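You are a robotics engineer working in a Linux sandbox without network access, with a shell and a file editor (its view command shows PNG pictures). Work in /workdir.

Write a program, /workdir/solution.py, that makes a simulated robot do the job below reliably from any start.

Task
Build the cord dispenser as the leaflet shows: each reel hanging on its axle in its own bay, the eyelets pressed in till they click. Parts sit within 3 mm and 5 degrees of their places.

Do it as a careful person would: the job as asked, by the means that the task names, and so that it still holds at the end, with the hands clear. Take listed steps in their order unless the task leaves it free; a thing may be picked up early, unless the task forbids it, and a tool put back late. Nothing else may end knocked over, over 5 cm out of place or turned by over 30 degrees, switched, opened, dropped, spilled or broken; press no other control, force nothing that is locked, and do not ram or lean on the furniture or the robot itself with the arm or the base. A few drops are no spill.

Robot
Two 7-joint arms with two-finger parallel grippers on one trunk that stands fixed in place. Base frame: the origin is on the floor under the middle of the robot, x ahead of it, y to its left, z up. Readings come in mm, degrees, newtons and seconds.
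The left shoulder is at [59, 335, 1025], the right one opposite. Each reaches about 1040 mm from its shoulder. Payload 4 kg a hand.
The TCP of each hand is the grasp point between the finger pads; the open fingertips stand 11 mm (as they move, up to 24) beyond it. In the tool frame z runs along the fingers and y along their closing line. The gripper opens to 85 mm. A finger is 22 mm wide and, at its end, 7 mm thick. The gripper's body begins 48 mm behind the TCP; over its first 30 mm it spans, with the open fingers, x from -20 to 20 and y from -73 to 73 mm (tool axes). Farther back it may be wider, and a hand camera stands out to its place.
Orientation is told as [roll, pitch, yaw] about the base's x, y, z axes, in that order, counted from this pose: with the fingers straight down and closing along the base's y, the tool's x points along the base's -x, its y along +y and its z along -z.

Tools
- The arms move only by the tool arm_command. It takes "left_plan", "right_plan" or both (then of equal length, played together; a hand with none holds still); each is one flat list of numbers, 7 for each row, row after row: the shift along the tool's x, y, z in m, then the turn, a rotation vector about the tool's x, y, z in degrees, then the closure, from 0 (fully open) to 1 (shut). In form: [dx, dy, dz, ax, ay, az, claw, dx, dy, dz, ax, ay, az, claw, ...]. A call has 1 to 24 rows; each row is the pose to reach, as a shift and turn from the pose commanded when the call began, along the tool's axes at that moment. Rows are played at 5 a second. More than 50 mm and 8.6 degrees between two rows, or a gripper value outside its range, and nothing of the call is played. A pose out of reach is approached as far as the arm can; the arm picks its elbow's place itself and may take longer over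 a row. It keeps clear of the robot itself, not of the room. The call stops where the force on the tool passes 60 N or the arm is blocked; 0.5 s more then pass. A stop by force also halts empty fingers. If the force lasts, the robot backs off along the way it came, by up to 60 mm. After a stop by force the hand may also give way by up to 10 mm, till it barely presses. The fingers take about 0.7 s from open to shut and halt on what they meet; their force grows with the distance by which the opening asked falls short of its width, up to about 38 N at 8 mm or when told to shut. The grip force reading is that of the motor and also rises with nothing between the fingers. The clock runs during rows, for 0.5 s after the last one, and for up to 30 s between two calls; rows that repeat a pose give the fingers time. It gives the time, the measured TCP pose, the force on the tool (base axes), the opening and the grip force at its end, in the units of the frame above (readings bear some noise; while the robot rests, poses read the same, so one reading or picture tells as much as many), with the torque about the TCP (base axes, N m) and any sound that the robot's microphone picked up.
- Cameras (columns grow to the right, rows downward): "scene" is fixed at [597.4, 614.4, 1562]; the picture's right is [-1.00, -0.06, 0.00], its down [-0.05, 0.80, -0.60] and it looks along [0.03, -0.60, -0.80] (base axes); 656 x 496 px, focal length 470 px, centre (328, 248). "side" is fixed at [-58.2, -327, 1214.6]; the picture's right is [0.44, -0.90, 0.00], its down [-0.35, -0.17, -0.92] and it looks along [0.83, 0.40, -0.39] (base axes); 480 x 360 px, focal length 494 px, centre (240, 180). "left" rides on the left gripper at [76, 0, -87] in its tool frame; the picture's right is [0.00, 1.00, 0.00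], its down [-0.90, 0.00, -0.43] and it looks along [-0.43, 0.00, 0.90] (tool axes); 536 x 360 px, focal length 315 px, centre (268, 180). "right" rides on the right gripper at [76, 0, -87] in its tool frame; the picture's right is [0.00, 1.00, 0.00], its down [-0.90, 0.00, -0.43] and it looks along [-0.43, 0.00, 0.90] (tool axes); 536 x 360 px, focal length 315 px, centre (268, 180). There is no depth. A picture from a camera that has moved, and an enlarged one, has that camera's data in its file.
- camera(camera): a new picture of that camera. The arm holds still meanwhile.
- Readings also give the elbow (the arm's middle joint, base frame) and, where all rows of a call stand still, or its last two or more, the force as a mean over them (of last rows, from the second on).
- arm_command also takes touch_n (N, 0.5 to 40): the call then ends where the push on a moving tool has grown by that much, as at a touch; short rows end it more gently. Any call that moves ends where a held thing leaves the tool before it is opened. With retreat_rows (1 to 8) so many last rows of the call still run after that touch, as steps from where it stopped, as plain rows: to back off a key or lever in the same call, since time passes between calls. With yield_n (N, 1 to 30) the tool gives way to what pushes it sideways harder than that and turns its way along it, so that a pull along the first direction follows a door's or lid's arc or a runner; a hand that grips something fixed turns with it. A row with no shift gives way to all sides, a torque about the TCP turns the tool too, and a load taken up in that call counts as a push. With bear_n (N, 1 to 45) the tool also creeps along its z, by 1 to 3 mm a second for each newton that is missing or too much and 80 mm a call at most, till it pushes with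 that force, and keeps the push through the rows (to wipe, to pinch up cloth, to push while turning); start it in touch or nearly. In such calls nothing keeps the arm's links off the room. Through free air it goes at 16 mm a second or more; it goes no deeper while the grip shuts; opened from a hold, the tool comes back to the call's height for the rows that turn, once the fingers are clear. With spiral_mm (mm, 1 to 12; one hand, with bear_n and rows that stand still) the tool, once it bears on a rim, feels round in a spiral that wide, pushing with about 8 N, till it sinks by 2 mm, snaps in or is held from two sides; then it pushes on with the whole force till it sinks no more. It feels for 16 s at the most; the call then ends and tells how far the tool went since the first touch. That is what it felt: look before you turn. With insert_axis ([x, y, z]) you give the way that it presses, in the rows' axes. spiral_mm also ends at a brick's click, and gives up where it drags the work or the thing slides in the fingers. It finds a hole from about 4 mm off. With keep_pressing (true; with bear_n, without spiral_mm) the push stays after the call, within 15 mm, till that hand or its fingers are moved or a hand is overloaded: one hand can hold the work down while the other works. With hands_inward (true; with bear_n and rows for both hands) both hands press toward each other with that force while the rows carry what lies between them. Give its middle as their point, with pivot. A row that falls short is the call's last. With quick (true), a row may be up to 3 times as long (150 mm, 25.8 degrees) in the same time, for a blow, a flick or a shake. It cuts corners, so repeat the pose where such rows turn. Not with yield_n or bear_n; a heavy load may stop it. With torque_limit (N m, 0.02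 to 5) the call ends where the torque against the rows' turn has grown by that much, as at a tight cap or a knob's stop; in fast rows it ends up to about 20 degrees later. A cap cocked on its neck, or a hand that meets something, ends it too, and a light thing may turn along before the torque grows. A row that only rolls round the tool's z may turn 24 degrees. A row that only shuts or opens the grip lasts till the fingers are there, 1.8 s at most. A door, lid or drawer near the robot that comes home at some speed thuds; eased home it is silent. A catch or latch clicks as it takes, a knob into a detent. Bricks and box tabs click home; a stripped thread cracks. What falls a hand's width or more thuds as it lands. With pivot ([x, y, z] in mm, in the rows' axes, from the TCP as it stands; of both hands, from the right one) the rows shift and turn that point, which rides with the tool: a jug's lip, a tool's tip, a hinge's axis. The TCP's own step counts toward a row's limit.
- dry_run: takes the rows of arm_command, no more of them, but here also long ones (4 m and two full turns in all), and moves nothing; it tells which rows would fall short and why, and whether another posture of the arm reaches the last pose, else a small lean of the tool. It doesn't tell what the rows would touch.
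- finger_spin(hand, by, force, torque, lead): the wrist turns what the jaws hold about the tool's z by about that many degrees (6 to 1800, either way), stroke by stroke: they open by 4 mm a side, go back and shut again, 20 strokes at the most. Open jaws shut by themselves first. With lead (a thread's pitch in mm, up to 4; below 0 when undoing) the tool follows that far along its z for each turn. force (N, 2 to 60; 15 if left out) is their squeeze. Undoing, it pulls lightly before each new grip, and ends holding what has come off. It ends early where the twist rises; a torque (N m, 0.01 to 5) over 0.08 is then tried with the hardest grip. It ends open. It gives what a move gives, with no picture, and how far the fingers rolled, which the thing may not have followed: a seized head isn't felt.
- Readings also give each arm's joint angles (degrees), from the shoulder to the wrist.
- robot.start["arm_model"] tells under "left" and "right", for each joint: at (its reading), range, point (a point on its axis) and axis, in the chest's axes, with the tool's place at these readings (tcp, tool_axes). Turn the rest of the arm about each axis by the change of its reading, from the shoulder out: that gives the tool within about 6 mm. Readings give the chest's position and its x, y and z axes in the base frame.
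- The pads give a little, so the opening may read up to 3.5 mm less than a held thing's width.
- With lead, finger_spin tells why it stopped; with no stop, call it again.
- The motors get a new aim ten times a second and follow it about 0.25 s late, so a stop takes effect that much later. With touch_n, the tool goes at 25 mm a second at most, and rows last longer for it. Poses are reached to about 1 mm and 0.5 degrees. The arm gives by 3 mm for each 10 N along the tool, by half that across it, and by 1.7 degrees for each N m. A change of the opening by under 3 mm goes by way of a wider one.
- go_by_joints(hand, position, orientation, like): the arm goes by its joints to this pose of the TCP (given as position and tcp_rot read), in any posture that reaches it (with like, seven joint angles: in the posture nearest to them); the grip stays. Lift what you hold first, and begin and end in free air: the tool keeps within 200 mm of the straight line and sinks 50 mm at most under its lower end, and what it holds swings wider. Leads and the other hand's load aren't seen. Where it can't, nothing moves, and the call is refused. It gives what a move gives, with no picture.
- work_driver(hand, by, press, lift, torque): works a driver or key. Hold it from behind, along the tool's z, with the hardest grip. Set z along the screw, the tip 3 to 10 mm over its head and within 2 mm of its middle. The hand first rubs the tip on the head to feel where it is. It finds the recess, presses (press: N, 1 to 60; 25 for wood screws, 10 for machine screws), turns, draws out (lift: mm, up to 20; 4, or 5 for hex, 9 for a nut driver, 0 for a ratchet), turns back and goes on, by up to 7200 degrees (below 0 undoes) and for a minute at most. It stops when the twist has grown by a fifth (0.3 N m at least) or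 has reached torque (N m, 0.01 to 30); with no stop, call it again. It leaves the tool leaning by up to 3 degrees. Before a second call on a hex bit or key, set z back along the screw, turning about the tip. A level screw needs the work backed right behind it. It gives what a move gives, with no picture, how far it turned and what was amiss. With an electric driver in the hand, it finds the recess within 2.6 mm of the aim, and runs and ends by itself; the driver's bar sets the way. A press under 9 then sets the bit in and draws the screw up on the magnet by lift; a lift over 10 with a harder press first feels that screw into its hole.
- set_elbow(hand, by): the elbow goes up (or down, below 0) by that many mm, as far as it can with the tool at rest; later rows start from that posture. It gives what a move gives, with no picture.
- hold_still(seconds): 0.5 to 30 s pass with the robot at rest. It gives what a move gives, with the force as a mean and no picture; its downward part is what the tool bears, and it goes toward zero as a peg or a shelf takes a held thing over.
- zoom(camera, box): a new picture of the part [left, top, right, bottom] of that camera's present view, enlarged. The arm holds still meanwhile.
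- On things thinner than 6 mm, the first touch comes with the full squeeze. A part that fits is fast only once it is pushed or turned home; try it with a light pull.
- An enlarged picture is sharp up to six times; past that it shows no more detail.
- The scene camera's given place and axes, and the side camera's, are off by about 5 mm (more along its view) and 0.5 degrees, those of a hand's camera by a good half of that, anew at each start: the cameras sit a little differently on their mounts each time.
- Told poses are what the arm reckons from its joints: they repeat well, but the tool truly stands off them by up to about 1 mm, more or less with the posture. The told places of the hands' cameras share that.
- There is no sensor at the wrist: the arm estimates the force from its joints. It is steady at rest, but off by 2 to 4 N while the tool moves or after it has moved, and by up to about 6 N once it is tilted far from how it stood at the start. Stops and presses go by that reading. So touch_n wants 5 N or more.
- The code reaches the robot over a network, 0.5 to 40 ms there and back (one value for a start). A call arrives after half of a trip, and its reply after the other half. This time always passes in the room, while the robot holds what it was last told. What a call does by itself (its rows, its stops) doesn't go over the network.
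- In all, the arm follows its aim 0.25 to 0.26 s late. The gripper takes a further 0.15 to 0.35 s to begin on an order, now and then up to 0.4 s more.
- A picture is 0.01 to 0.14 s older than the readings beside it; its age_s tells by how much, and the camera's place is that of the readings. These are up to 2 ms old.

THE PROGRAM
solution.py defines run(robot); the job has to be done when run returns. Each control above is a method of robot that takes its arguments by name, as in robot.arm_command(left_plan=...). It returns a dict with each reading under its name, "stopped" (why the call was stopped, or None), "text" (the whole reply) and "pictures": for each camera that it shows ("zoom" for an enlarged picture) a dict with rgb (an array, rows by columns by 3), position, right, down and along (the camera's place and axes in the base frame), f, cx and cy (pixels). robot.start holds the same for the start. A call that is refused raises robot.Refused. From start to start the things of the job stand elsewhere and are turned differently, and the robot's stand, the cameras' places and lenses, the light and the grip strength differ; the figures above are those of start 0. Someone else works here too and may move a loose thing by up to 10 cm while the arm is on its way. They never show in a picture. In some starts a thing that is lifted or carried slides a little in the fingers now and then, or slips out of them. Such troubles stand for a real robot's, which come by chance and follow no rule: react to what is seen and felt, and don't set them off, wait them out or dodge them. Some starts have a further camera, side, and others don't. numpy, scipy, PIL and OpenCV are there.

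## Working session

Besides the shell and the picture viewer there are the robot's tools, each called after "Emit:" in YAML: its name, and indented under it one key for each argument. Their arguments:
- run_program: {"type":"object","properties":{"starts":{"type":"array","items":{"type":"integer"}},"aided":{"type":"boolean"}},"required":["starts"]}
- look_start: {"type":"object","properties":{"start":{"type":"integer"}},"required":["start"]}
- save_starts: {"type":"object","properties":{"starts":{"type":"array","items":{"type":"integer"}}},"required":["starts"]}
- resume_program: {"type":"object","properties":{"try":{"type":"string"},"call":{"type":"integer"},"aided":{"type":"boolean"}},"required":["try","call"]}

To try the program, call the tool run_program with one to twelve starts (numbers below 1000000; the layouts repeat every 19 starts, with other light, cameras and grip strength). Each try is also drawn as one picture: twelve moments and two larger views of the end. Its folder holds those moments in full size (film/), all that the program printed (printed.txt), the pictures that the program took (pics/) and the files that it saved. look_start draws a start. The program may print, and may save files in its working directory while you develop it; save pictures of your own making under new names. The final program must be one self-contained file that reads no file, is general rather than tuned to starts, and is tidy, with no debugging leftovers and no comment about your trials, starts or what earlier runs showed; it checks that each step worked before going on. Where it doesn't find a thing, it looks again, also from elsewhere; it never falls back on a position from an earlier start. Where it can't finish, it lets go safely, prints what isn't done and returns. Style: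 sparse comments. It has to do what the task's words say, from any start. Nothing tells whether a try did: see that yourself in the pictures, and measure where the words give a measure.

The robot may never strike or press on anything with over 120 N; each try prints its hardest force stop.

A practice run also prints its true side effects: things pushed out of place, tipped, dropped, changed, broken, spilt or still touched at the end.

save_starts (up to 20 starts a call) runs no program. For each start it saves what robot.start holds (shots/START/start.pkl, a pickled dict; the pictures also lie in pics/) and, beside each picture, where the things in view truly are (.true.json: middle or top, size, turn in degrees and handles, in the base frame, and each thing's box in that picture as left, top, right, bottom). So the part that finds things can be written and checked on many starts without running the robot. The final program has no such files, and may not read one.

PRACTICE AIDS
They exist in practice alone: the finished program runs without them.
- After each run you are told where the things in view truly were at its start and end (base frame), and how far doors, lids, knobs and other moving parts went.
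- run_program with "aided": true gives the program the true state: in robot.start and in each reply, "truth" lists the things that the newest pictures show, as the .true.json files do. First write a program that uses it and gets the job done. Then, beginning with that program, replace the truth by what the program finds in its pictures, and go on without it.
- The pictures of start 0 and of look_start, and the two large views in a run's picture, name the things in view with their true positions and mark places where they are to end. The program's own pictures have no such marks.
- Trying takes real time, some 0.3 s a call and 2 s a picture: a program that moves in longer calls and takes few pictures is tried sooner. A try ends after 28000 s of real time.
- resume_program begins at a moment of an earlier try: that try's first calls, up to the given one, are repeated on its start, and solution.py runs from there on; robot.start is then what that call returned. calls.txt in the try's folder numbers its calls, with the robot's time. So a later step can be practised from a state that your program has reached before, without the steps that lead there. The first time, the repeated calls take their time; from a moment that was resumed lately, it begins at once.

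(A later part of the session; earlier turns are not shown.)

```bash
cd /workdir && wc -l src/*.py dev/*.py && cat dev/b.sh dev/tail.py dev/common.py
```

```text
   63 src/10_geom.py
  209 src/20_shapes.py
  131 src/30_fit.py
  175 src/40_search.py
  154 src/50_arm.py
  316 src/60_job.py
    5 dev/c1.py
   29 dev/c2.py
   18 dev/c3.py
   12 dev/c4.py
   11 dev/c5.py
   62 dev/common.py
   37 dev/dims.py
   54 dev/dims2.py
   13 dev/dims3.py
   45 dev/lib0.py
   33 dev/meas.py
   12 dev/mont.py
    9 dev/t1.py
   45 dev/tail.py
 1433 total
cd /workdir; cat src/*.py dev/tail.py > solution.py; python3 solution.py


class _Log:
    def __init__(s, robot):
        s.r, s.Refused, s.start, s.log = robot, robot.Refused, robot.start, []
        s.keep('start', {}, robot.start)

    def keep(s, n, k, o):
        o = dict(o)
        o['pictures'] = {c: {**p, 'rgb': cv2.imencode('.png', np.asarray(p['rgb']))[1]} for c, p in o.get('pictures', {}).items()}
        s.log.append((n, k, o))

    def __getattr__(s, n):
        def f(**k):
            o = getattr(s.r, n)(**k)
            s.keep(n, k, o)
            if n not in ('camera', 'zoom'):
                ex = [l for l in o['text'].split('\n') if not l.startswith(('left_', 'right_', 'chest', 'time_s', 'left joints', 'right joints'))]
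                if ex:
                    dbg('TEXT', ex)
            return o
        return f


_run, _lines = run, []


def dbg(*a):
    _lines.append(f'[{len(_L.log)-1}] ' + ' '.join(str(round(float(x), 2)) if isinstance(x, float) else str(x) for x in a))


def run(robot):
    global _L
    import pickle, traceback, time
    np.set_printoptions(precision=2, suppress=True, linewidth=200)
    _L = _Log(robot)
    t0 = time.time()
    try:
        _run(_L)
    except Exception:
        dbg(traceback.format_exc()); print(traceback.format_exc()[-600:])
    finally:
        dbg('real', time.time() - t0, 'cpu', time.process_time())
        pickle.dump(_L.log, open('log.pkl', 'wb'))
        open('dbg.txt', 'w').write('\n'.join(_lines) + '\n')
import os;os.environ["OPENBLAS_NUM_THREADS"]="1";os.environ["OMP_NUM_THREADS"]="1"
import glob,pickle,sys,time,os,json
for _f in sorted(glob.glob('/workdir/src/*.py')): exec(compile(open(_f).read(),_f,'exec'))
np.set_printoptions(precision=2,suppress=True,linewidth=160)
def load(f): return pickle.load(open(f,'rb'))
def tcp(o,n):
    T=shift(*o[n+'_position']);T[:3,:3]=Rotation.from_euler('xyz',o[n+'_tcp_rot'],degrees=True).as_matrix()@np.diag([-1.,1,-1]);return T
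def overlay(view,items,others=(),sc=2):
    im=cv2.resize(view.rgb,None,fx=sc,fy=sc,interpolation=cv2.INTER_CUBIC)
    for shape,pose in items:
        m=Match(view,shape,pose,1,others)
        if not len(m.local): continue
        _,a=m.misses(pose,0.2)
        for p,g in zip(m.pixels,a): cv2.circle(im,tuple(int(v) for v in ((p+.5)*sc-.5)*16),20,(0,255,0) if g>.4 else (255,0,0),-1,cv2.LINE_AA,4)
    return im
def mont(ims,cols,fn='/workdir/pics/a.png',sc=1):
    h=max(i.shape[0] for i in ims);w=max(i.shape[1] for i in ims)
    M=np.zeros((h*((len(ims)+cols-1)//cols),w*cols,3),np.uint8)
    for k,i in enumerate(ims): M[k//cols*h:k//cols*h+i.shape[0],k%cols*w:k%cols*w+i.shape[1]]=i
    if sc!=1:M=cv2.resize(M,None,fx=sc,fy=sc,interpolation=cv2.INTER_AREA)
    cv2.imwrite(fn,M[...,::-1])
def fit_dims(make,p,free,obs,freedom,it=5,fl=0.3):
    """obs: list of [views,pose,others]"""
    p=dict(p)
    for k in range(it):
        sh=make(**p);rows=[];rhs=[];W=[];n=len(free)+6*len(obs)
        alt=[make(**{**p,f:p[f]+1e-4}) for f in free]
        for i,o in enumerate(obs):
            o[1],sc=fit(o[0],sh,o[1],freedom,4 if k==0 else 1.5,o[2])
            for v in o[0]:
                m=Match(v,sh,o[1],2.5,o[2]);miss,ag=m.misses(o[1],max(fl,1.0*.6**k))
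                eye=apply(inv(o[1]),place(v.pose));J=np.zeros((len(miss),n));loc=m.local
                for j,a in enumerate(alt):
                    q=a.edges(eye)[0];D=norm(loc[:,None]-q[None],axis=2);m.local=np.where(D.min(1)[:,None]<.01,q[D.argmin(1)],loc)
                    J[:,j]=m.drift(o[1])/m.scale/1e-4
                m.local=loc
                for j in range(6): J[:,len(free)+6*i+j]=m.drift(o[1]@NUDGES[j])/m.scale/.01
                rows.append(J);rhs.append(miss);W.append(ag*m.trust/.04)
        J=np.vstack(rows);r=np.concatenate(rhs);W=np.concatenate(W)
        H=(J.T*W)@J+np.diag(np.r_[np.ones(len(free)),np.tile(1/np.maximum(freedom,1e-3)**2,len(obs))])
        d=np.linalg.solve(H,(J.T*W)@r);sd=np.sqrt(np.diag(inv(H)))
        for j,f in enumerate(free):p[f]+=d[j]
        for i,o in enumerate(obs): o[1]=o[1]@from_twist(d[len(free)+6*i:][:6])
    print(', '.join(f'{f}={p[f]:.2f}({sd[j]:.2f})' for j,f in enumerate(free)),'rms',np.sqrt(W@np.minimum(r**2,9)/W.sum()))
    return p
def dbg(*a): print(*[round(float(x),2) if isinstance(x,float) else x for x in a])
def loadlog(d):
    L=load(d+'/log.pkl')
    for n,k,o in L:
        for p in o['pictures'].values(): p['rgb']=cv2.imdecode(p['rgb'],1)
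    return L
class Replay:
    class Refused(Exception): pass
    class End(BaseException): pass
    def __init__(s,d): s.log=loadlog(d);s.start=s.log[0][2];s.i=0
    def __getattr__(s,n):
        def f(**k):
            s.i+=1
            if s.i>=len(s.log) or s.log[s.i][0]!=n: raise s.End(f'{s.i} {n}')
            return s.log[s.i][2]
        return f
def rundir(k): return glob.glob(f'/workdir/runs/{int(k):03d}_*')[0]
```

```bash
cd /workdir && cat src/10_geom.py src/20_shapes.py src/30_fit.py
```

```text
"""Builds the cord dispenser: cheeks, tie rail, guide rail, eyelets, then the red, yellow and blue reel.

Lengths are in mm and angles in degrees. A pose is a 4 x 4 matrix in the robot's base frame.
"""
import functools
import itertools

import cv2
import numpy as np
from scipy import ndimage
from scipy.spatial import ConvexHull
from scipy.spatial.transform import Rotation

X, Y, Z = np.eye(3)
norm, inv = np.linalg.norm, np.linalg.inv


# ---------------------------------------------------------------- poses

def shift(x=0.0, y=0.0, z=0.0):
    pose = np.eye(4)
    pose[:3, 3] = x, y, z
    return pose


def turn(x=0.0, y=0.0, z=0.0):
    pose = np.eye(4)
    pose[:3, :3] = cv2.Rodrigues(np.radians([x, y, z]).astype(float))[0]
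    return pose


def from_twist(twist):
    return shift(*twist[:3]) @ turn(*twist[3:])


def to_twist(pose):
    return np.r_[pose[:3, 3], Rotation.from_matrix(pose[:3, :3]).as_rotvec(degrees=True)]


def apply(pose, points):
    return np.asarray(points, float) @ pose[:3, :3].T + pose[:3, 3]


def place(pose):
    return pose[:3, 3].copy()


def heading(pose):
    """Turn about the vertical, told by the pose's y axis."""
    return np.degrees(np.arctan2(-pose[0, 1], pose[1, 1]))


def level(point, yaw):
    return shift(*point) @ turn(z=yaw)


def wrap(angle, period=360.0):
    return (angle + period / 2) % period - period / 2


def unit(vectors):
    return vectors / np.maximum(norm(vectors, axis=-1, keepdims=True), 1e-9)


# ---------------------------------------------------------------- the parts' shapes

class Shape:
    """Edges to match in pictures, and convex solids that hide edges and block the hand."""

    def __init__(self, spacing):
        self.spacing = spacing
        self.points, self.tangents, self.trust = np.zeros((0, 3)), np.zeros((0, 3)), np.zeros(0)
        self.corners, self.hulls, self.solids, self.drums = np.zeros((0, 3)), [], [], []

    def _edge(self, points, tangents, trust):
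        self.points = np.vstack([self.points, points])
        self.tangents = np.vstack([self.tangents, np.broadcast_to(tangents, points.shape)])
        self.trust = np.r_[self.trust, np.full(len(points), trust)]

    def line(self, a, b, trust=1.0):
        a, b = np.array(a, float), np.array(b, float)
        count = max(2, round(norm(b - a) / self.spacing))
        self._edge(a + np.outer((np.arange(count) + 0.75) / (count + 0.5), b - a), unit(b - a), trust)

    def outline(self, corners, trust=1.0):
        for a, b in zip(corners, corners[1:] + corners[:1]):
            self.line(a, b, trust)

    @staticmethod
    def _spokes(axis, count):
        angle = np.linspace(0, 2 * np.pi, count, endpoint=False)
        return np.outer(np.cos(angle), np.roll(axis, 1)) + np.outer(np.sin(angle), np.roll(axis, 2))

    def circle(self, centre, axis, radius, trust=1.0):
        spokes = self._spokes(axis, max(12, 2 * round(np.pi * radius / self.spacing)))
        self._edge(centre + radius * spokes, np.cross(axis, spokes), trust)

    def solid(self, corners):
        self.corners = np.vstack([self.corners, corners])
        self.hulls.append(np.array(corners, float))
        self.solids.append(np.unique(ConvexHull(corners).equations.round(5), axis=0))

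    def box(self, xs, ys, zs):
        self.solid(list(itertools.product(xs, ys, zs)))

    def drum(self, centre, axis, radius, length, trust=1.0, rims=(-1, 1)):
        centre = np.array(centre, float)
        self.solid(np.vstack([centre + end * length / 2 * axis + radius * self._spokes(axis, 20)
                              for end in (-1, 1)]))
        count = max(2, round(length / self.spacing))
        along = ((np.arange(count) + 0.75) / (count + 0.5) - 0.5) * length
        self.drums.append((centre + np.outer(along, axis), axis, radius, trust))
        for end in rims:
            self.circle(centre + end * length / 2 * axis, axis, radius, trust)

    def add(self, other, offset):
        self._edge(other.points + offset, other.tangents, other.trust)
        self.drums += [(spine + offset, *rest) for spine, *rest in other.drums]
        for hull in other.hulls:
            self.solid(hull + offset)

    def skin(self):
        """Points on and between the corners of the solids."""
        points = np.vstack([(t * hull[:, None] + (1 - t) * hull).reshape(-1, 3) for hull in self.hulls
                            for t in np.linspace(0, 0.5, int(np.ptp(hull, axis=0).max() / 12) + 2)])
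        keep = np.unique((points / 5).round(), axis=0, return_index=True)[1]
        return np.vstack([self.corners, points[keep]])

    def edges(self, eye):
        """Points, tangents and trust of the edges that can be seen from eye."""
        found = [(self.points, self.tangents, self.trust)]
        for spine, axis, radius, trust in self.drums:
            out = eye - spine[0] - axis * ((eye - spine[0]) @ axis)
            near = radius / max(norm(out), 1e-9)
            if near < 0.6:
                for side in (-1, 1):
                    spoke = near * unit(out) + side * np.sqrt(1 - near ** 2) * np.cross(axis, unit(out))
                    found.append((spine + radius * spoke, np.tile(axis, (len(spine), 1)),
                                  np.full(len(spine), trust)))
        points, tangents, trust = (np.concatenate(column) for column in zip(*found))
        seen = ~self.hides(points, eye, -0.15)
        return points[seen], tangents[seen], trust[seen]

    def hides(self, points, eye, margin):
        hidden = np.zeros(len(points), bool)
        for planes in self.solids:
            depth = points @ planes[:, :3].T + planes[:, 3] - margin
            rate = (eye - points) @ planes[:, :3].T + 1e-9
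            cross = -depth / rate
            enter = np.where(rate < 0, cross, 0).max(1, initial=0)
            leave = np.where(rate > 0, cross, 1).min(1, initial=1)
            hidden |= enter < leave
        return hidden

    def distance(self, points):
        return np.min([(points @ planes[:, :3].T + planes[:, 3]).max(1) for planes in self.solids], 0)


def rectangle(x, y, z, at=0.0):
    return [(-x, at - y, z), (x, at - y, z), (x, at + y, z), (-x, at + y, z)]


# In each part's own frame x runs from the dispenser's front to its back, y to its left and z up.
SLOTS = (-105, -35, 35, 105)
BAYS = {"red": 70, "yellow": 0, "blue": -70}
PIN_X = 45


def base_shape():
    shape = Shape(6)
    shape.box((-69, 69), (-129, 129), (0, 18.5))
    shape.outline(rectangle(69.7, 129.7, 19), 0.2)
    for y in SLOTS:
        shape.outline(rectangle(55.2, 9.05, 20, y))
    return shape


def cheek_shape():
    shape = Shape(4)
    half = [(55, 1.5), (55, 30), (25.9, 30), (17, 70), (9, 70), (5.6, 66), (5.6, 52)]
    profile = half + [(-x, z) for x, z in half[::-1]]
    for y in (-9, 9):
        shape.outline([(x, y, z) for x, z in profile])
    for x, z in profile:
        shape.line((x, -9, z), (x, 9, z))
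    shape.box((-55, 55), (-9, 9), (1.5, 30))
    shape.box((-6, 6), (-1.5, 1.5), (50, 64))
    shape.solid([(e * x, y, z) for x, z in ((26.1, 29), (21, 52)) for e in (-1, 1) for y in (-9, 9)])
    for e in (-1, 1):
        shape.solid([(e * x, y, z) for x, z in [(21.2, 51), (5.6, 51)] + half[3:] for y in (-9, 9)])
        shape.drum((e * PIN_X, 0, 35), Z, 2.95, 10, rims=())
    return shape


def rail_shape(bosses):
    shape = Shape(5)
    shape.box((-10.6, 10.6), (-119.6, 119.6), (0.3, 9.7))
    for z in (0.3, 9.7):
        shape.outline(rectangle(10.85, 119.85, z), 0.5)
    shape.spacing = 1.5
    for y in SLOTS:
        shape.circle(np.array([0, y, 10]), Z, 3.45)
    shape.spacing = 2.5
    for y in bosses:
        shape.drum((0, y, 12), Z, 10.6, 4, 0.6, rims=(1,))
        shape.circle(np.array([0, y, 14]), Z, 5.6)
    return shape


def eyelet_shape():
    shape = Shape(2)
    shape.drum((0, 0, 5.1), Z, 9, 10.2, rims=(-1,))
    shape.circle(10.6 * Z, Z, 8.7, 0.6)
    shape.drum((0, 0, -4), Z, 5.3, 8, 0.6, rims=(-1,))
    shape.spacing = 1
    shape.circle(11 * Z, Z, 2.5)
    return shape


def reel_shape():
    shape = Shape(4)
    shape.drum((0, 0, 0), Y, 23, 41, 0.5, rims=())
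    for e in (-1, 1):
        shape.drum((0, e * 21.5, 0), Y, 28, 3)
        shape.circle(e * 23 * Y, Y, 6)
    return shape


def axle_shape():
    shape = Shape(2)
    shape.drum((0, 0, 0), Y, 5, 59, rims=())
    for e in (-1, 1):
        shape.drum((0, e * 30.4, 0), Y, 4.1, 0.4, 0.5, rims=())
        shape.circle(e * 31.5 * Y, Y, 3)
    return shape


def fingertip(gap):
    """How far the fingertips stand beyond the TCP at an opening."""
    return np.sqrt(57.49 ** 2 - (gap / 2 - 5.7) ** 2) - 33


def pads_shape(gap):
    shape, tip = Shape(1.5), fingertip(gap)
    for e in (-1, 1):
        face, inner, outer = (e * (gap / 2 + d) for d in (0.15, 1.7, 6.8))
        for x, y in ((-11, face), (11, inner), (11, outer)):
            shape.line((x, y, tip - 37.4), (x, y, tip - 4))
        for x, z in ((11, tip - 37.4), (10.4, tip - 1.9)):
            shape.line((x, inner, z), (x, outer, z))
    return shape


@functools.lru_cache
def hand_shape(gap):
    shape, tip, half = Shape(8), fingertip(gap), gap / 2
    for e in (-1, 1):
        shape.solid([(s * x, e * y, z) for s in (-1, 1) for y in (half, half + 7)
                     for x, z in ((11, tip - 38), (11, tip - 2), (9, tip))])
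        shape.box((-8, 8), (e * (half + 6), e * (half + 13.5)), (tip - 40, tip - 5))
        shape.solid([(x, e * y, z) for x in (-19, 19) for y, z in (
            (half + 1, tip - 42), (half + 6, tip - 36), (half + 31, tip - 41), (63 + gap / 8, tip - 88), (6, -78))])
    shape.box((-20, 20), (-45, 45), (-80, -48))
    shape.box((-55, 45), (-46, 46), (-200, -80))
    shape.box((62, 106), (-16, 16), (-122, -90))
    return shape


BASE, CHEEK, EYELET, REEL, AXLE = base_shape(), cheek_shape(), eyelet_shape(), reel_shape(), axle_shape()
TIE_RAIL, GUIDE_RAIL = rail_shape(()), rail_shape(BAYS.values())


# ---------------------------------------------------------------- matching shapes to pictures

def camera_pose(picture):
    pose = shift(*picture["position"])
    u, _, vt = np.linalg.svd(np.column_stack([picture[k] for k in ("right", "down", "along")]))
    pose[:3, :3] = u @ vt
    return pose


class View:
    """A picture, its camera's pose, and the (shape, pose) pairs that stand before the lens."""

    def __init__(self, picture, pose, screens=(), cast=(0, 0)):
        self.rgb = np.asarray(picture["rgb"])
        self.image = cv2.GaussianBlur(np.log(self.rgb.astype(np.float32) + 40) * 130, (0, 0), 0.8)
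        self.pose, self.screens, self.cast, self.maps = pose, list(screens), cast, {}
        self.f, self.centre = picture["f"], np.array([picture["cx"], picture["cy"]]) - 0.5
        self.size = np.array(self.rgb.shape[1::-1])

    def project(self, points):
        local = (points - self.pose[:3, 3]) @ self.pose[:3, :3]
        return self.centre + self.f * local[..., :2] / np.maximum(local[..., 2:], 1.0)

    def shows(self, pixels, border=3):
        return ((pixels > border) & (pixels < self.size - 1 - border)).all(-1)

    def hidden(self, points, others=()):
        hidden = np.zeros(len(points), bool)
        for shape, pose in [*self.screens, *others]:
            back = inv(pose)
            hidden |= shape.hides(apply(back, points), apply(back, place(self.pose)), 0.3)
        return hidden

    def steps(self, pixels, along, reach):
        """Offsets and strengths of the six strongest colour steps across each edge point."""
        across = np.column_stack([-along[:, 1], along[:, 0]])
        offsets = np.arange(-reach - 2, reach + 3)
        profile = 0
        for slide in (-2, -1, 0, 1, 2):
            at = ((pixels + slide * along)[:, None] + offsets[:, None] * across[:, None]).astype(np.float32)
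            profile = profile + cv2.remap(self.image, at, None, cv2.INTER_LINEAR,
                                          borderMode=cv2.BORDER_REPLICATE) / 5
        change = (profile[:, 2:] - profile[:, :-2]) / 2
        grey = change.mean(2)
        slope = np.sqrt(grey ** 2 + 3 * ((change - grey[..., None]) ** 2).sum(2))
        before, here, after = slope[:, :-2], slope[:, 1:-1], slope[:, 2:]
        strength = np.where((here >= before) & (here > after) & (here > 1.2), here, 0)
        exact = offsets[2:-2] + 0.5 * (after - before) / np.maximum(2 * here - before - after, 1e-3)
        best = np.argsort(-strength, 1)[:, :6]
        strength = np.take_along_axis(strength, best, 1)
        return np.where(strength > 0, np.take_along_axis(exact, best, 1), 1e3), strength


class Match:
    """The edges of a shape at a pose, paired with the colour steps near them in one view."""

    def __init__(self, view, shape, pose, reach, others):
        eye = place(view.pose)
        local, tangents, trust = shape.edges(apply(inv(pose), eye))
        points = apply(pose, local)
        pixels = view.project(points)
        along = view.project(apply(pose, local + tangents)) - pixels
        scale = view.f / np.maximum((points - eye) @ view.pose[:3, 2], 1.0)
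        keep = view.shows(pixels) & (norm(along, axis=1) > 0.25 * scale) & ~view.hidden(points, others)
        self.view, self.local, self.pixels = view, local[keep], pixels[keep]
        self.trust, self.scale = trust[keep], scale[keep]
        along = unit(along[keep])
        self.across = np.column_stack([-along[:, 1], along[:, 0]])
        if keep.any():
            span = int(np.clip(reach * np.median(self.scale), 3, 110))
            self.offsets, strength = view.steps(self.pixels, along, span)
            self.merit = strength ** 2 / (strength ** 2 + 9) * np.sqrt(
                strength / np.maximum(strength.max(1, keepdims=True), 1e-6))

    def drift(self, pose):
        return ((self.view.project(apply(pose, self.local)) - self.pixels) * self.across).sum(1)

    def misses(self, pose, slack):
        """For each point, the way in mm to its likeliest step and how well that step agrees."""
        miss = (self.offsets - self.drift(pose)[:, None]) / self.scale[:, None]
        slack = np.maximum(slack, 0.8 / self.scale) + 0.5 * (1 - self.trust)
        agree = self.merit * np.exp(-0.5 * (miss / slack[:, None]) ** 2)
        best = agree.argmax(1)[:, None]
        return np.take_along_axis(miss, best, 1)[:, 0], np.take_along_axis(agree, best, 1)[:, 0]

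    def slopes(self, pose):
        moved = np.column_stack([self.drift(pose @ nudge) for nudge in NUDGES])
        return (moved - self.drift(pose)[:, None]) / (0.01 * self.scale[:, None])

    def votes(self, pose, twists, slack):
        """How well each of many small moves of the pose would agree with the steps."""
        bins = np.arange(-40, 41) * slack / 2
        misses = (self.offsets / self.scale[:, None])[..., None] - bins
        table = (self.merit[..., None] * np.exp(-0.5 * np.minimum((misses / slack) ** 2, 50))).max(1)
        index = np.clip(np.rint(self.slopes(pose) @ twists.T * 2 / slack) + 40, 0, 80).astype(int)
        return self.trust @ np.take_along_axis(table, index, 1)


NUDGES = [from_twist(row) for row in 0.01 * np.eye(6)]
SCATTER = np.vstack([np.zeros(6), np.random.default_rng(0).normal(size=(2500, 6))])


def fit(views, shape, pose, freedom, others=(), finest=0.2):
    """Moves a pose till the shape's edges lie on the pictures'. Returns it with a score from 0 to 1.

    freedom tells how far the pose may plausibly be off, along and about its own axes.
    """
    start, freedom = pose, np.maximum(freedom, 1e-4)
    stiffness = np.diag(1 / freedom ** 2)
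    levers = np.sqrt((shape.points ** 2).sum(1).mean() - (shape.points ** 2).mean(0))
    spread = np.hypot(freedom[:3].max(), (np.radians(freedom[3:]) * levers).max())
    for stage, slack in enumerate(np.geomspace(max(spread / 3, 0.5), finest, 4)[[0, 0, 1, 2, 3]]):
        matches = [Match(view, shape, pose, 3 * slack if stage else 3 * spread, others) for view in views]
        matches = [m for m in matches if len(m.local) > 5]
        if not matches:
            return start, 0.0
        if stage == 0:
            votes = sum(m.votes(pose, SCATTER * freedom, slack) for m in matches)
            pose = pose @ from_twist(freedom * SCATTER[np.argmax(votes * (1 - 0.004 * (SCATTER ** 2).sum(1)))])
            continue
        trust = np.concatenate([m.trust for m in matches])
        noise = np.concatenate([np.hypot(slack, 0.5 / m.scale) for m in matches])
        slopes = np.vstack([m.slopes(pose) for m in matches])
        for _ in range(4):
            miss, agree = (np.concatenate(c) for c in zip(*(m.misses(pose, slack) for m in matches)))
            weighted = slopes.T * (agree * trust / noise ** 2)
            pull = weighted @ miss - stiffness @ to_twist(inv(start) @ pose)
            pose = pose @ from_twist(np.linalg.solve(weighted @ slopes + stiffness, pull))
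    return pose, agree @ trust / (trust.sum() + 3)
```

```bash
cd /workdir && cat src/40_search.py src/50_arm.py
```

```text
# ---------------------------------------------------------------- finding parts anywhere in a picture

TABLE = 740.0
WORK_AREA = np.array([[440, -440], [990, 550]])

# Middle and spread of log(red / green), log(green / blue) and log(green), counted from the table's grey.
COLOURS = {
    "beech": ((0.17, 0.31, -0.15), (0.10, 0.16, 0.8)),
    "walnut": ((0.27, 0.16, -0.9), (0.15, 0.13, 0.8)),
    "black": ((-0.04, -0.06, -1.3), (0.12, 0.13, 0.85)),
    "white": ((-0.02, -0.03, 0.5), (0.10, 0.10, 0.5)),
    "steel": ((-0.02, -0.03, 0.15), (0.10, 0.10, 0.7)),
    "red": ((1.1, -0.1, -1.1), (0.55, 0.3, 1.0)),
    "yellow": ((0.14, 1.4, -0.1), (0.17, 0.7, 0.8)),
    "blue": ((-0.48, -0.7, -0.7), (0.33, 0.4, 0.9)),
}


class Kind:
    """A sort of part. rests are the ways it can lie on the table, each with the turn after which it repeats."""

    def __init__(self, name, shape, colour, good, rests):
        self.name, self.shape, self.colour, self.good, self.rests = name, shape, colour, good, rests
        low, high = shape.corners.min(0), shape.corners.max(0)
        self.middle, self.size = (low + high) / 2, high - low
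        self.telling = np.r_[1, 1, 1, 1, shape not in (REEL, AXLE), shape is not EYELET]
        inner = np.random.default_rng(1).uniform(low, high, (600, 3))
        self.inner = inner[shape.distance(inner) < -2][:28]

    def paint(self, pose, eye):
        """Points that show the part's colour."""
        if self.shape is AXLE:
            return apply(pose, self.inner * (0.5, 1, 0.5))
        if self.shape is not REEL:
            return apply(pose, self.inner)
        facing = unit(apply(inv(pose), eye) * (1, 0, 1))
        return apply(pose, self.inner * (0.2, 0.6, 0.2) + 22 * facing)


KINDS = {kind.name: kind for kind in [
    Kind("base", BASE, "walnut", 0.5, [(shift(), 180)]),
    Kind("cheek", CHEEK, "beech", 0.5, [(shift(), 180), (shift(0, 35, 9) @ turn(x=90), 360)]),
    Kind("tie rail", TIE_RAIL, "beech", 0.5, [(shift(z=12), 180), (shift(), 180)]),
    Kind("guide rail", GUIDE_RAIL, "black", 0.45, [(shift(z=12), 180), (shift(), 180)]),
    Kind("eyelet", EYELET, "white", 0.45, [(shift(z=13.5), 1), (shift(z=9) @ turn(x=90), 360),
                                           (shift(z=11) @ turn(x=180), 1)]),
    Kind("axle", AXLE, "steel", 0.4, [(shift(z=21), 180), (shift(z=5), 180)]),
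    *(Kind(colour + " reel", REEL, colour, 0.42, [(shift(z=36), 180), (shift(z=28), 180),
                                                  (shift(z=23) @ turn(x=90), 1)]) for colour in BAYS)]}


def grid(low, high, step, z):
    return np.stack(np.meshgrid(*(np.arange(a, b, step) for a, b in zip(low, high)), [z]), -1).reshape(-1, 3)


def log_colours(view):
    red, green, blue = np.log(cv2.GaussianBlur(view.rgb.astype(np.float32), (0, 0), 1) + 8).transpose(2, 0, 1)
    return np.dstack([red - green, green - blue, green])


def sample(view, image, points, outside=0.0):
    pixels = view.project(points)
    index = np.clip(np.rint(pixels), 0, view.size - 1).astype(int)
    return np.where(view.shows(pixels, 0), image[index[..., 1], index[..., 0]], outside)


def colour_cast(view):
    """The tint of the table in a wide view."""
    points = grid(*WORK_AREA, 10, TABLE)
    points = points[view.shows(view.project(points)) & ~view.hidden(points)]
    colours = np.column_stack([sample(view, layer, points) for layer in log_colours(view).transpose(2, 0, 1)])
    tints = colours[colours[:, 2] > np.percentile(colours[:, 2], 30), :2]
    common = tints[np.argmax((norm(tints[:, None] - tints[::7], axis=2) < 0.03).sum(1))]
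    return np.median(tints[norm(tints - common, axis=1) < 0.05], 0)


def colour_map(view, colour):
    """For each pixel, how much it looks like the colour, from 0 to 1."""
    if colour not in view.maps:
        colours = log_colours(view) - (*view.cast, 0)
        grey = colours[(norm(colours[..., :2], axis=2) < 0.07) & (colours[..., 2] > 4.3), 2]
        colours[..., 2] -= np.clip(np.median(grey), 4.7, 5.25) if grey.size else 5.0
        middle, spread = COLOURS[colour]
        view.maps[colour] = 1 / (1 + (((colours - middle) / spread) ** 2).sum(2) ** 3)
        if colour == "steel":
            ridge = ndimage.white_tophat(colours[..., 2], int(12 * view.f / (view.pose[2, 3] - TABLE)) + 2)
            view.maps[colour] *= np.clip(ridge / 0.08 - 0.4, 0, 1)
    return view.maps[colour]


def edge_maps(view):
    """For eight directions, how surely an edge across that direction lies near each pixel."""
    if "edges" not in view.maps:
        dx, dy = (cv2.Sobel(view.image, cv2.CV_32F, *order) / 8 for order in ((1, 0), (0, 1)))
        strongest = (dx ** 2 + dy ** 2).argmax(2)[..., None]
        dx, dy = (np.take_along_axis(d, strongest, 2)[..., 0] for d in (dx, dy))
        merit, angle = (dx ** 2 + dy ** 2) / (dx ** 2 + dy ** 2 + 25), np.arctan2(dy, dx)
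        view.maps["edges"] = [ndimage.gaussian_filter(ndimage.maximum_filter(
            merit * np.cos(angle - k * np.pi / 8) ** 12, 3), 0.8) for k in range(8)]
    return view.maps["edges"]


def colour_share(views, kind, pose, others=()):
    shares = []
    for view in views:
        points = kind.paint(pose, place(view.pose))
        points = points[view.shows(view.project(points)) & ~view.hidden(points, others)]
        shares += list(sample(view, colour_map(view, kind.colour), points))
    return np.mean(shares) if shares else 0.0


def guesses(view, kind, rests, area=WORK_AREA):
    """Rough poses at which the part's colour and edges both show, best first."""
    colours, edges, eye = colour_map(view, kind.colour), edge_maps(view), place(view.pose)
    step, found = (2 if kind.size.min() < 19 and kind.size.max() < 70 else 3), []
    for (rest, period), corner in itertools.product(rests, grid(*area, 110, TABLE)):
        spots = grid((-55, -55), (55, 55), step, 0)
        home = shift(*corner + (55, 55, 0))
        spots = spots[sample(view, colours, kind.paint(home @ rest, eye).mean(0) + spots) > 0.15]
        for yaw in np.arange(0, period, np.clip(600 / kind.size.max(), 2.5, 15)) if len(spots) else ():
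            pose = home @ turn(z=yaw) @ rest
            share = sample(view, colours, kind.paint(pose, eye)[:14] + spots[:, None], 0.5).mean(1)
            likely = np.flatnonzero(share > 0.5)
            if not likely.size:
                continue
            points, tangents, _ = kind.shape.edges(apply(inv(pose), eye))
            every = len(points) // 50 + 1
            ends = [apply(pose, points[::every] + k * tangents[::every]) for k in (0, 1)]
            along = view.project(ends[1]) - view.project(ends[0])
            bins = np.rint(np.arctan2(along[:, 0], -along[:, 1]) * 8 / np.pi).astype(int) % 8
            score = sum(sample(view, edges[k], ends[0][bins == k] + spots[likely, None], 0.2).sum(1)
                        for k in set(bins)) * share[likely] / len(bins)
            for _ in range(3):
                best = score.argmax()
                found.append((score[best], shift(*spots[likely[best]]) @ pose))
                score = score * (norm(spots[likely] - spots[likely[best]], axis=1) > 14)
    return [pose for score, pose in sorted(found, key=lambda guess: -guess[0]) if score > 0.15]


def distinct(poses, apart, count):
    kept = []
    for pose in poses:
        if len(kept) < count and all(norm(place(pose) - place(other)) > apart for other in kept):
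            kept.append(pose)
    return kept


def freedom_at(pose, across, along, tilt, spin, axis=Z):
    """Spreads across and along an axis, and of turns off it and about it, told in a pose's own axes."""
    share = (axis @ pose[:3, :3]) ** 2
    return np.r_[across + (along - across) * share, tilt + (spin - tilt) * share]


def match(views, kind, pose, freedom, others=()):
    """Fits a part's edges; the score also counts its colour."""
    pose, score = fit(views, kind.shape, pose, freedom * kind.telling, others)
    score *= min(1, 1.2 * colour_share(views, kind, pose, others))
    if kind.shape is AXLE:
        beyond = apply(pose, [[(0, e * y, 0) for y in range(37, 49, 2)] for e in (-1, 1)])
        score *= 1 - 0.6 * min(sample(view, colour_map(view, "steel"), beyond).mean(1).max() for view in views)
    return pose, score


def detect(views, kind, rests, count=8, area=WORK_AREA):
    """(score, pose) of what looks like the part in any of the views, best first."""
    found = []
    for view in views:
        for guess in distinct(guesses(view, kind, rests, area), 9, count):
            pose, score = match([view], kind, guess, freedom_at(guess, 2, 1, 0.2, 2))
            points = apply(pose, kind.inner)
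            shown = np.mean(view.shows(view.project(points)) & ~view.hidden(points))
            found.append((score * min(1, 0.3 + shown), pose))
    return sorted(found, key=lambda item: -item[0])


# ---------------------------------------------------------------- an arm and its camera

DOWN = turn(y=180)
LENS = shift(76, 0, -87) @ turn(y=-25.55) @ turn(z=90)
OPEN = 85.3


class Setback(Exception):
    """A step did not work out and may be tried again."""


def lean_of(pose):
    """The tool's lean from the vertical, as a rotation vector in the base frame."""
    axis = np.cross(-Z, pose[:3, 2])
    return unit(axis) * np.degrees(np.arctan2(norm(axis), -pose[2, 2]))


def yaw_of(pose):
    return heading(turn(*-lean_of(pose)) @ pose)


def raised(pose, height):
    return shift(z=height) @ pose


class Arm:
    def __init__(self, robot, name):
        self.robot, self.name = robot, name
        self.side = 1 if name == "left" else -1
        self.shoulder = np.add(robot.start["chest position"], robot.start["arm_model"][name]["point"][1])
        self.mount_error = np.eye(4)
        self.opening = OPEN
        self.sounds = []
        self.read(robot.start)
        self.aim = self.pose
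        self.cast = colour_cast(View(robot.start["pictures"][name], self.pose @ LENS, [(hand_shape(OPEN), self.pose)]))

    def read(self, reply):
        angles = Rotation.from_euler("xyz", reply[self.name + "_tcp_rot"], degrees=True)
        self.pose = shift(*reply[self.name + "_position"]) @ turn(*angles.as_rotvec(degrees=True)) @ DOWN
        self.gap = reply[self.name + "_finger_gap"]
        self.force = np.array(reply[self.name + "_contact_force"])
        self.joints = reply[self.name + "_joint angles"]

    def posture(self, pose):
        """The wrist's distance from the shoulder, its bend and its roll, with the elbow up and out."""
        out = place(pose) - 309.5 * pose[:3, 2] - self.shoulder
        span, ahead = norm(out), unit(out)
        outward = unit(np.cross(Z, ahead))
        elbow = 0.82 * np.cross(ahead, outward) + 0.57 * self.side * outward
        slant = np.arccos(np.clip((span ** 2 + 314.5 ** 2 - 421 ** 2) / (2 * span * 314.5), -1, 1))
        forearm = (np.cos(slant) * ahead - np.sin(slant) * elbow) @ pose[:3, :3]
        return span, np.degrees(np.arccos(forearm[2])), -self.side * np.degrees(np.arctan2(forearm[1], forearm[0]))

    def strain(self, pose):
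        """0 for an easy pose, growing towards the arm's limits; infinite beyond them."""
        span, bend, roll = self.posture(pose)
        if not 300 < span < 731 or bend > 113 or abs(roll) > 177:
            return np.inf
        return (max(span - 690, 0) / 20) ** 2 + (max(abs(roll) - 160, 0) / 6) ** 2 + max(bend - 103, 0) / 5

    def play(self, poses, **options):
        """Plays poses as rows. Returns why the arm stopped early, or None."""
        claw = float(np.interp(self.opening, (0, 20.9, 42.8, OPEN), (1, 0.75, 0.5, 0)))
        for first in range(0, len(poses), 20):
            batch = poses[first:first + 20]
            rows = [[*to_twist(inv(self.aim) @ pose) / (1e3, 1e3, 1e3, 1, 1, 1), claw] for pose in batch]
            reply = self.robot.arm_command(**{self.name + "_plan": np.ravel(rows).tolist()}, **options)
            self.read(reply)
            self.sounds += [line for line in reply["text"].splitlines() if "click" in line]
            if reply["stopped"] or "out of reach" in reply["text"] or "bear_n" in options:
                self.aim = self.pose
                return reply["stopped"] or ("bear_n" not in options and "out of reach") or None
            self.aim = batch[-1]
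        return None

    def way(self, goal, step, turn_step):
        """Poses on the straight line to goal; the wrist rolls the way round that its joint allows."""
        start = self.aim
        spin = wrap(yaw_of(goal) - yaw_of(start))
        if abs(spin) > 5 or norm(place(goal) - place(start)) > 120:
            spin += 360 * round((self.side * (self.joints[6] - self.posture(goal)[2]) - spin) / 360)
        a, b = (np.r_[place(pose), lean_of(pose)] for pose in (start, goal))
        count = int(max(norm(b[:3] - a[:3]) / step, (norm(b[3:] - a[3:]) + abs(spin)) / turn_step)) + 1
        strides = np.ones(count) if count < 2 or step < 10 else np.r_[0.4, np.ones(count - 1), 0.5, 0.15]
        return [from_twist(a + t * (b - a)) @ turn(z=yaw_of(start) + t * spin) @ DOWN
                for t in np.cumsum(strides) / strides.sum()]

    def move(self, goal, step=45.0, turn_step=8.0):
        for _ in range(3):
            stop = self.play(self.way(goal, step, turn_step))
            if stop is None or np.abs(to_twist(inv(goal) @ self.pose)).max() < 1.5:
                return
            if stop != "out of reach":
                break
        raise Setback(f"the {self.name} arm stopped: {stop}")

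    def feel(self, goal, force, step=3.0):
        """Moves slowly to goal. True if something stopped the hand on the way."""
        return self.play(self.way(goal, step, 2.0), touch_n=force) is not None

    def trim(self, share=0.8):
        """Takes the arm's present lag behind its aim into account for the next move."""
        self.aim = self.aim @ from_twist(to_twist(inv(self.aim) @ self.pose) * share * np.repeat((1, 0.6), 3))

    def grip(self, opening):
        if opening != self.opening:
            self.opening = opening
            self.play([self.aim] * 3)

    def look(self, points=None, margin=18):
        """A picture of the hand's camera, enlarged to the given points if any."""
        box = None
        if points is not None:
            told = self.robot.start["pictures"][self.name]
            whole = View(told, self.pose @ LENS @ self.mount_error)
            pixels = np.clip(whole.project(points), 0, whole.size)
            half = whole.size / 2 * np.clip(((np.ptp(pixels, axis=0) + 2 * margin) / whole.size).max(), 0.25, 1)
            middle = np.clip((pixels.min(0) + pixels.max(0)) / 2, half, whole.size - half)
            if half[0] < 0.42 * whole.size[0]:
                box = [int(v) for v in (*(middle - half), *(middle + half))]
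        reply = self.robot.zoom(camera=self.name, box=box) if box else self.robot.camera(camera=self.name)
        picture = reply["pictures"]["zoom" if box else self.name]
        return View(picture, self.pose @ LENS @ self.mount_error, [(hand_shape(self.gap), self.pose)], self.cast)

    def calibrate(self):
        """Finds how the camera sits on its mount from where it sees the open finger pads."""
        pads = pads_shape(self.gap)
        views = [self.look(apply(self.pose, half), 26) for half in np.split(pads.points, 2)]
        for view in views:
            view.screens = []
        seen, score = max((fit(views, pads, self.pose @ shift(*offset), (1.7, 1.7, 1.7, 0.2, 0.2, 0.2), finest=0.05)
                           for offset in itertools.product((-5, 0, 5), repeat=3)), key=lambda trial: trial[1])
        dbg('cal', score)
        if score > 0.65:
            self.mount_error = inv(LENS) @ inv(seen) @ views[0].pose
        return score > 0.65

    def viewpoint(self, spot, distance, avoid=()):
        """The easiest pose whose camera looks steeply at spot, from other sides than the eyes to avoid."""
        out = spot - self.shoulder
        bearing = np.degrees(np.arctan2(out[1], out[0]))
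        best, least = None, np.inf
        for lean, yaw in itertools.product(range(0, 41, 8), range(0, 181, 15)):
            pose = turn(z=bearing) @ turn(y=-lean) @ turn(z=self.side * yaw) @ DOWN
            pose[:3, 3] = spot - apply(pose @ LENS, distance * unit(np.array([0, -0.12, 1])))
            sight = unit(place(pose @ LENS) - spot)
            cost = self.strain(pose) + 12 * (1 - sight[2]) + abs(self.posture(pose)[2] - self.joints[6]) / 40
            cost += sum(12 * max(0, 0.5 - norm(sight - unit(eye - spot))) for eye in avoid)
            if cost < least:
                best, least = pose, cost
        return best
```

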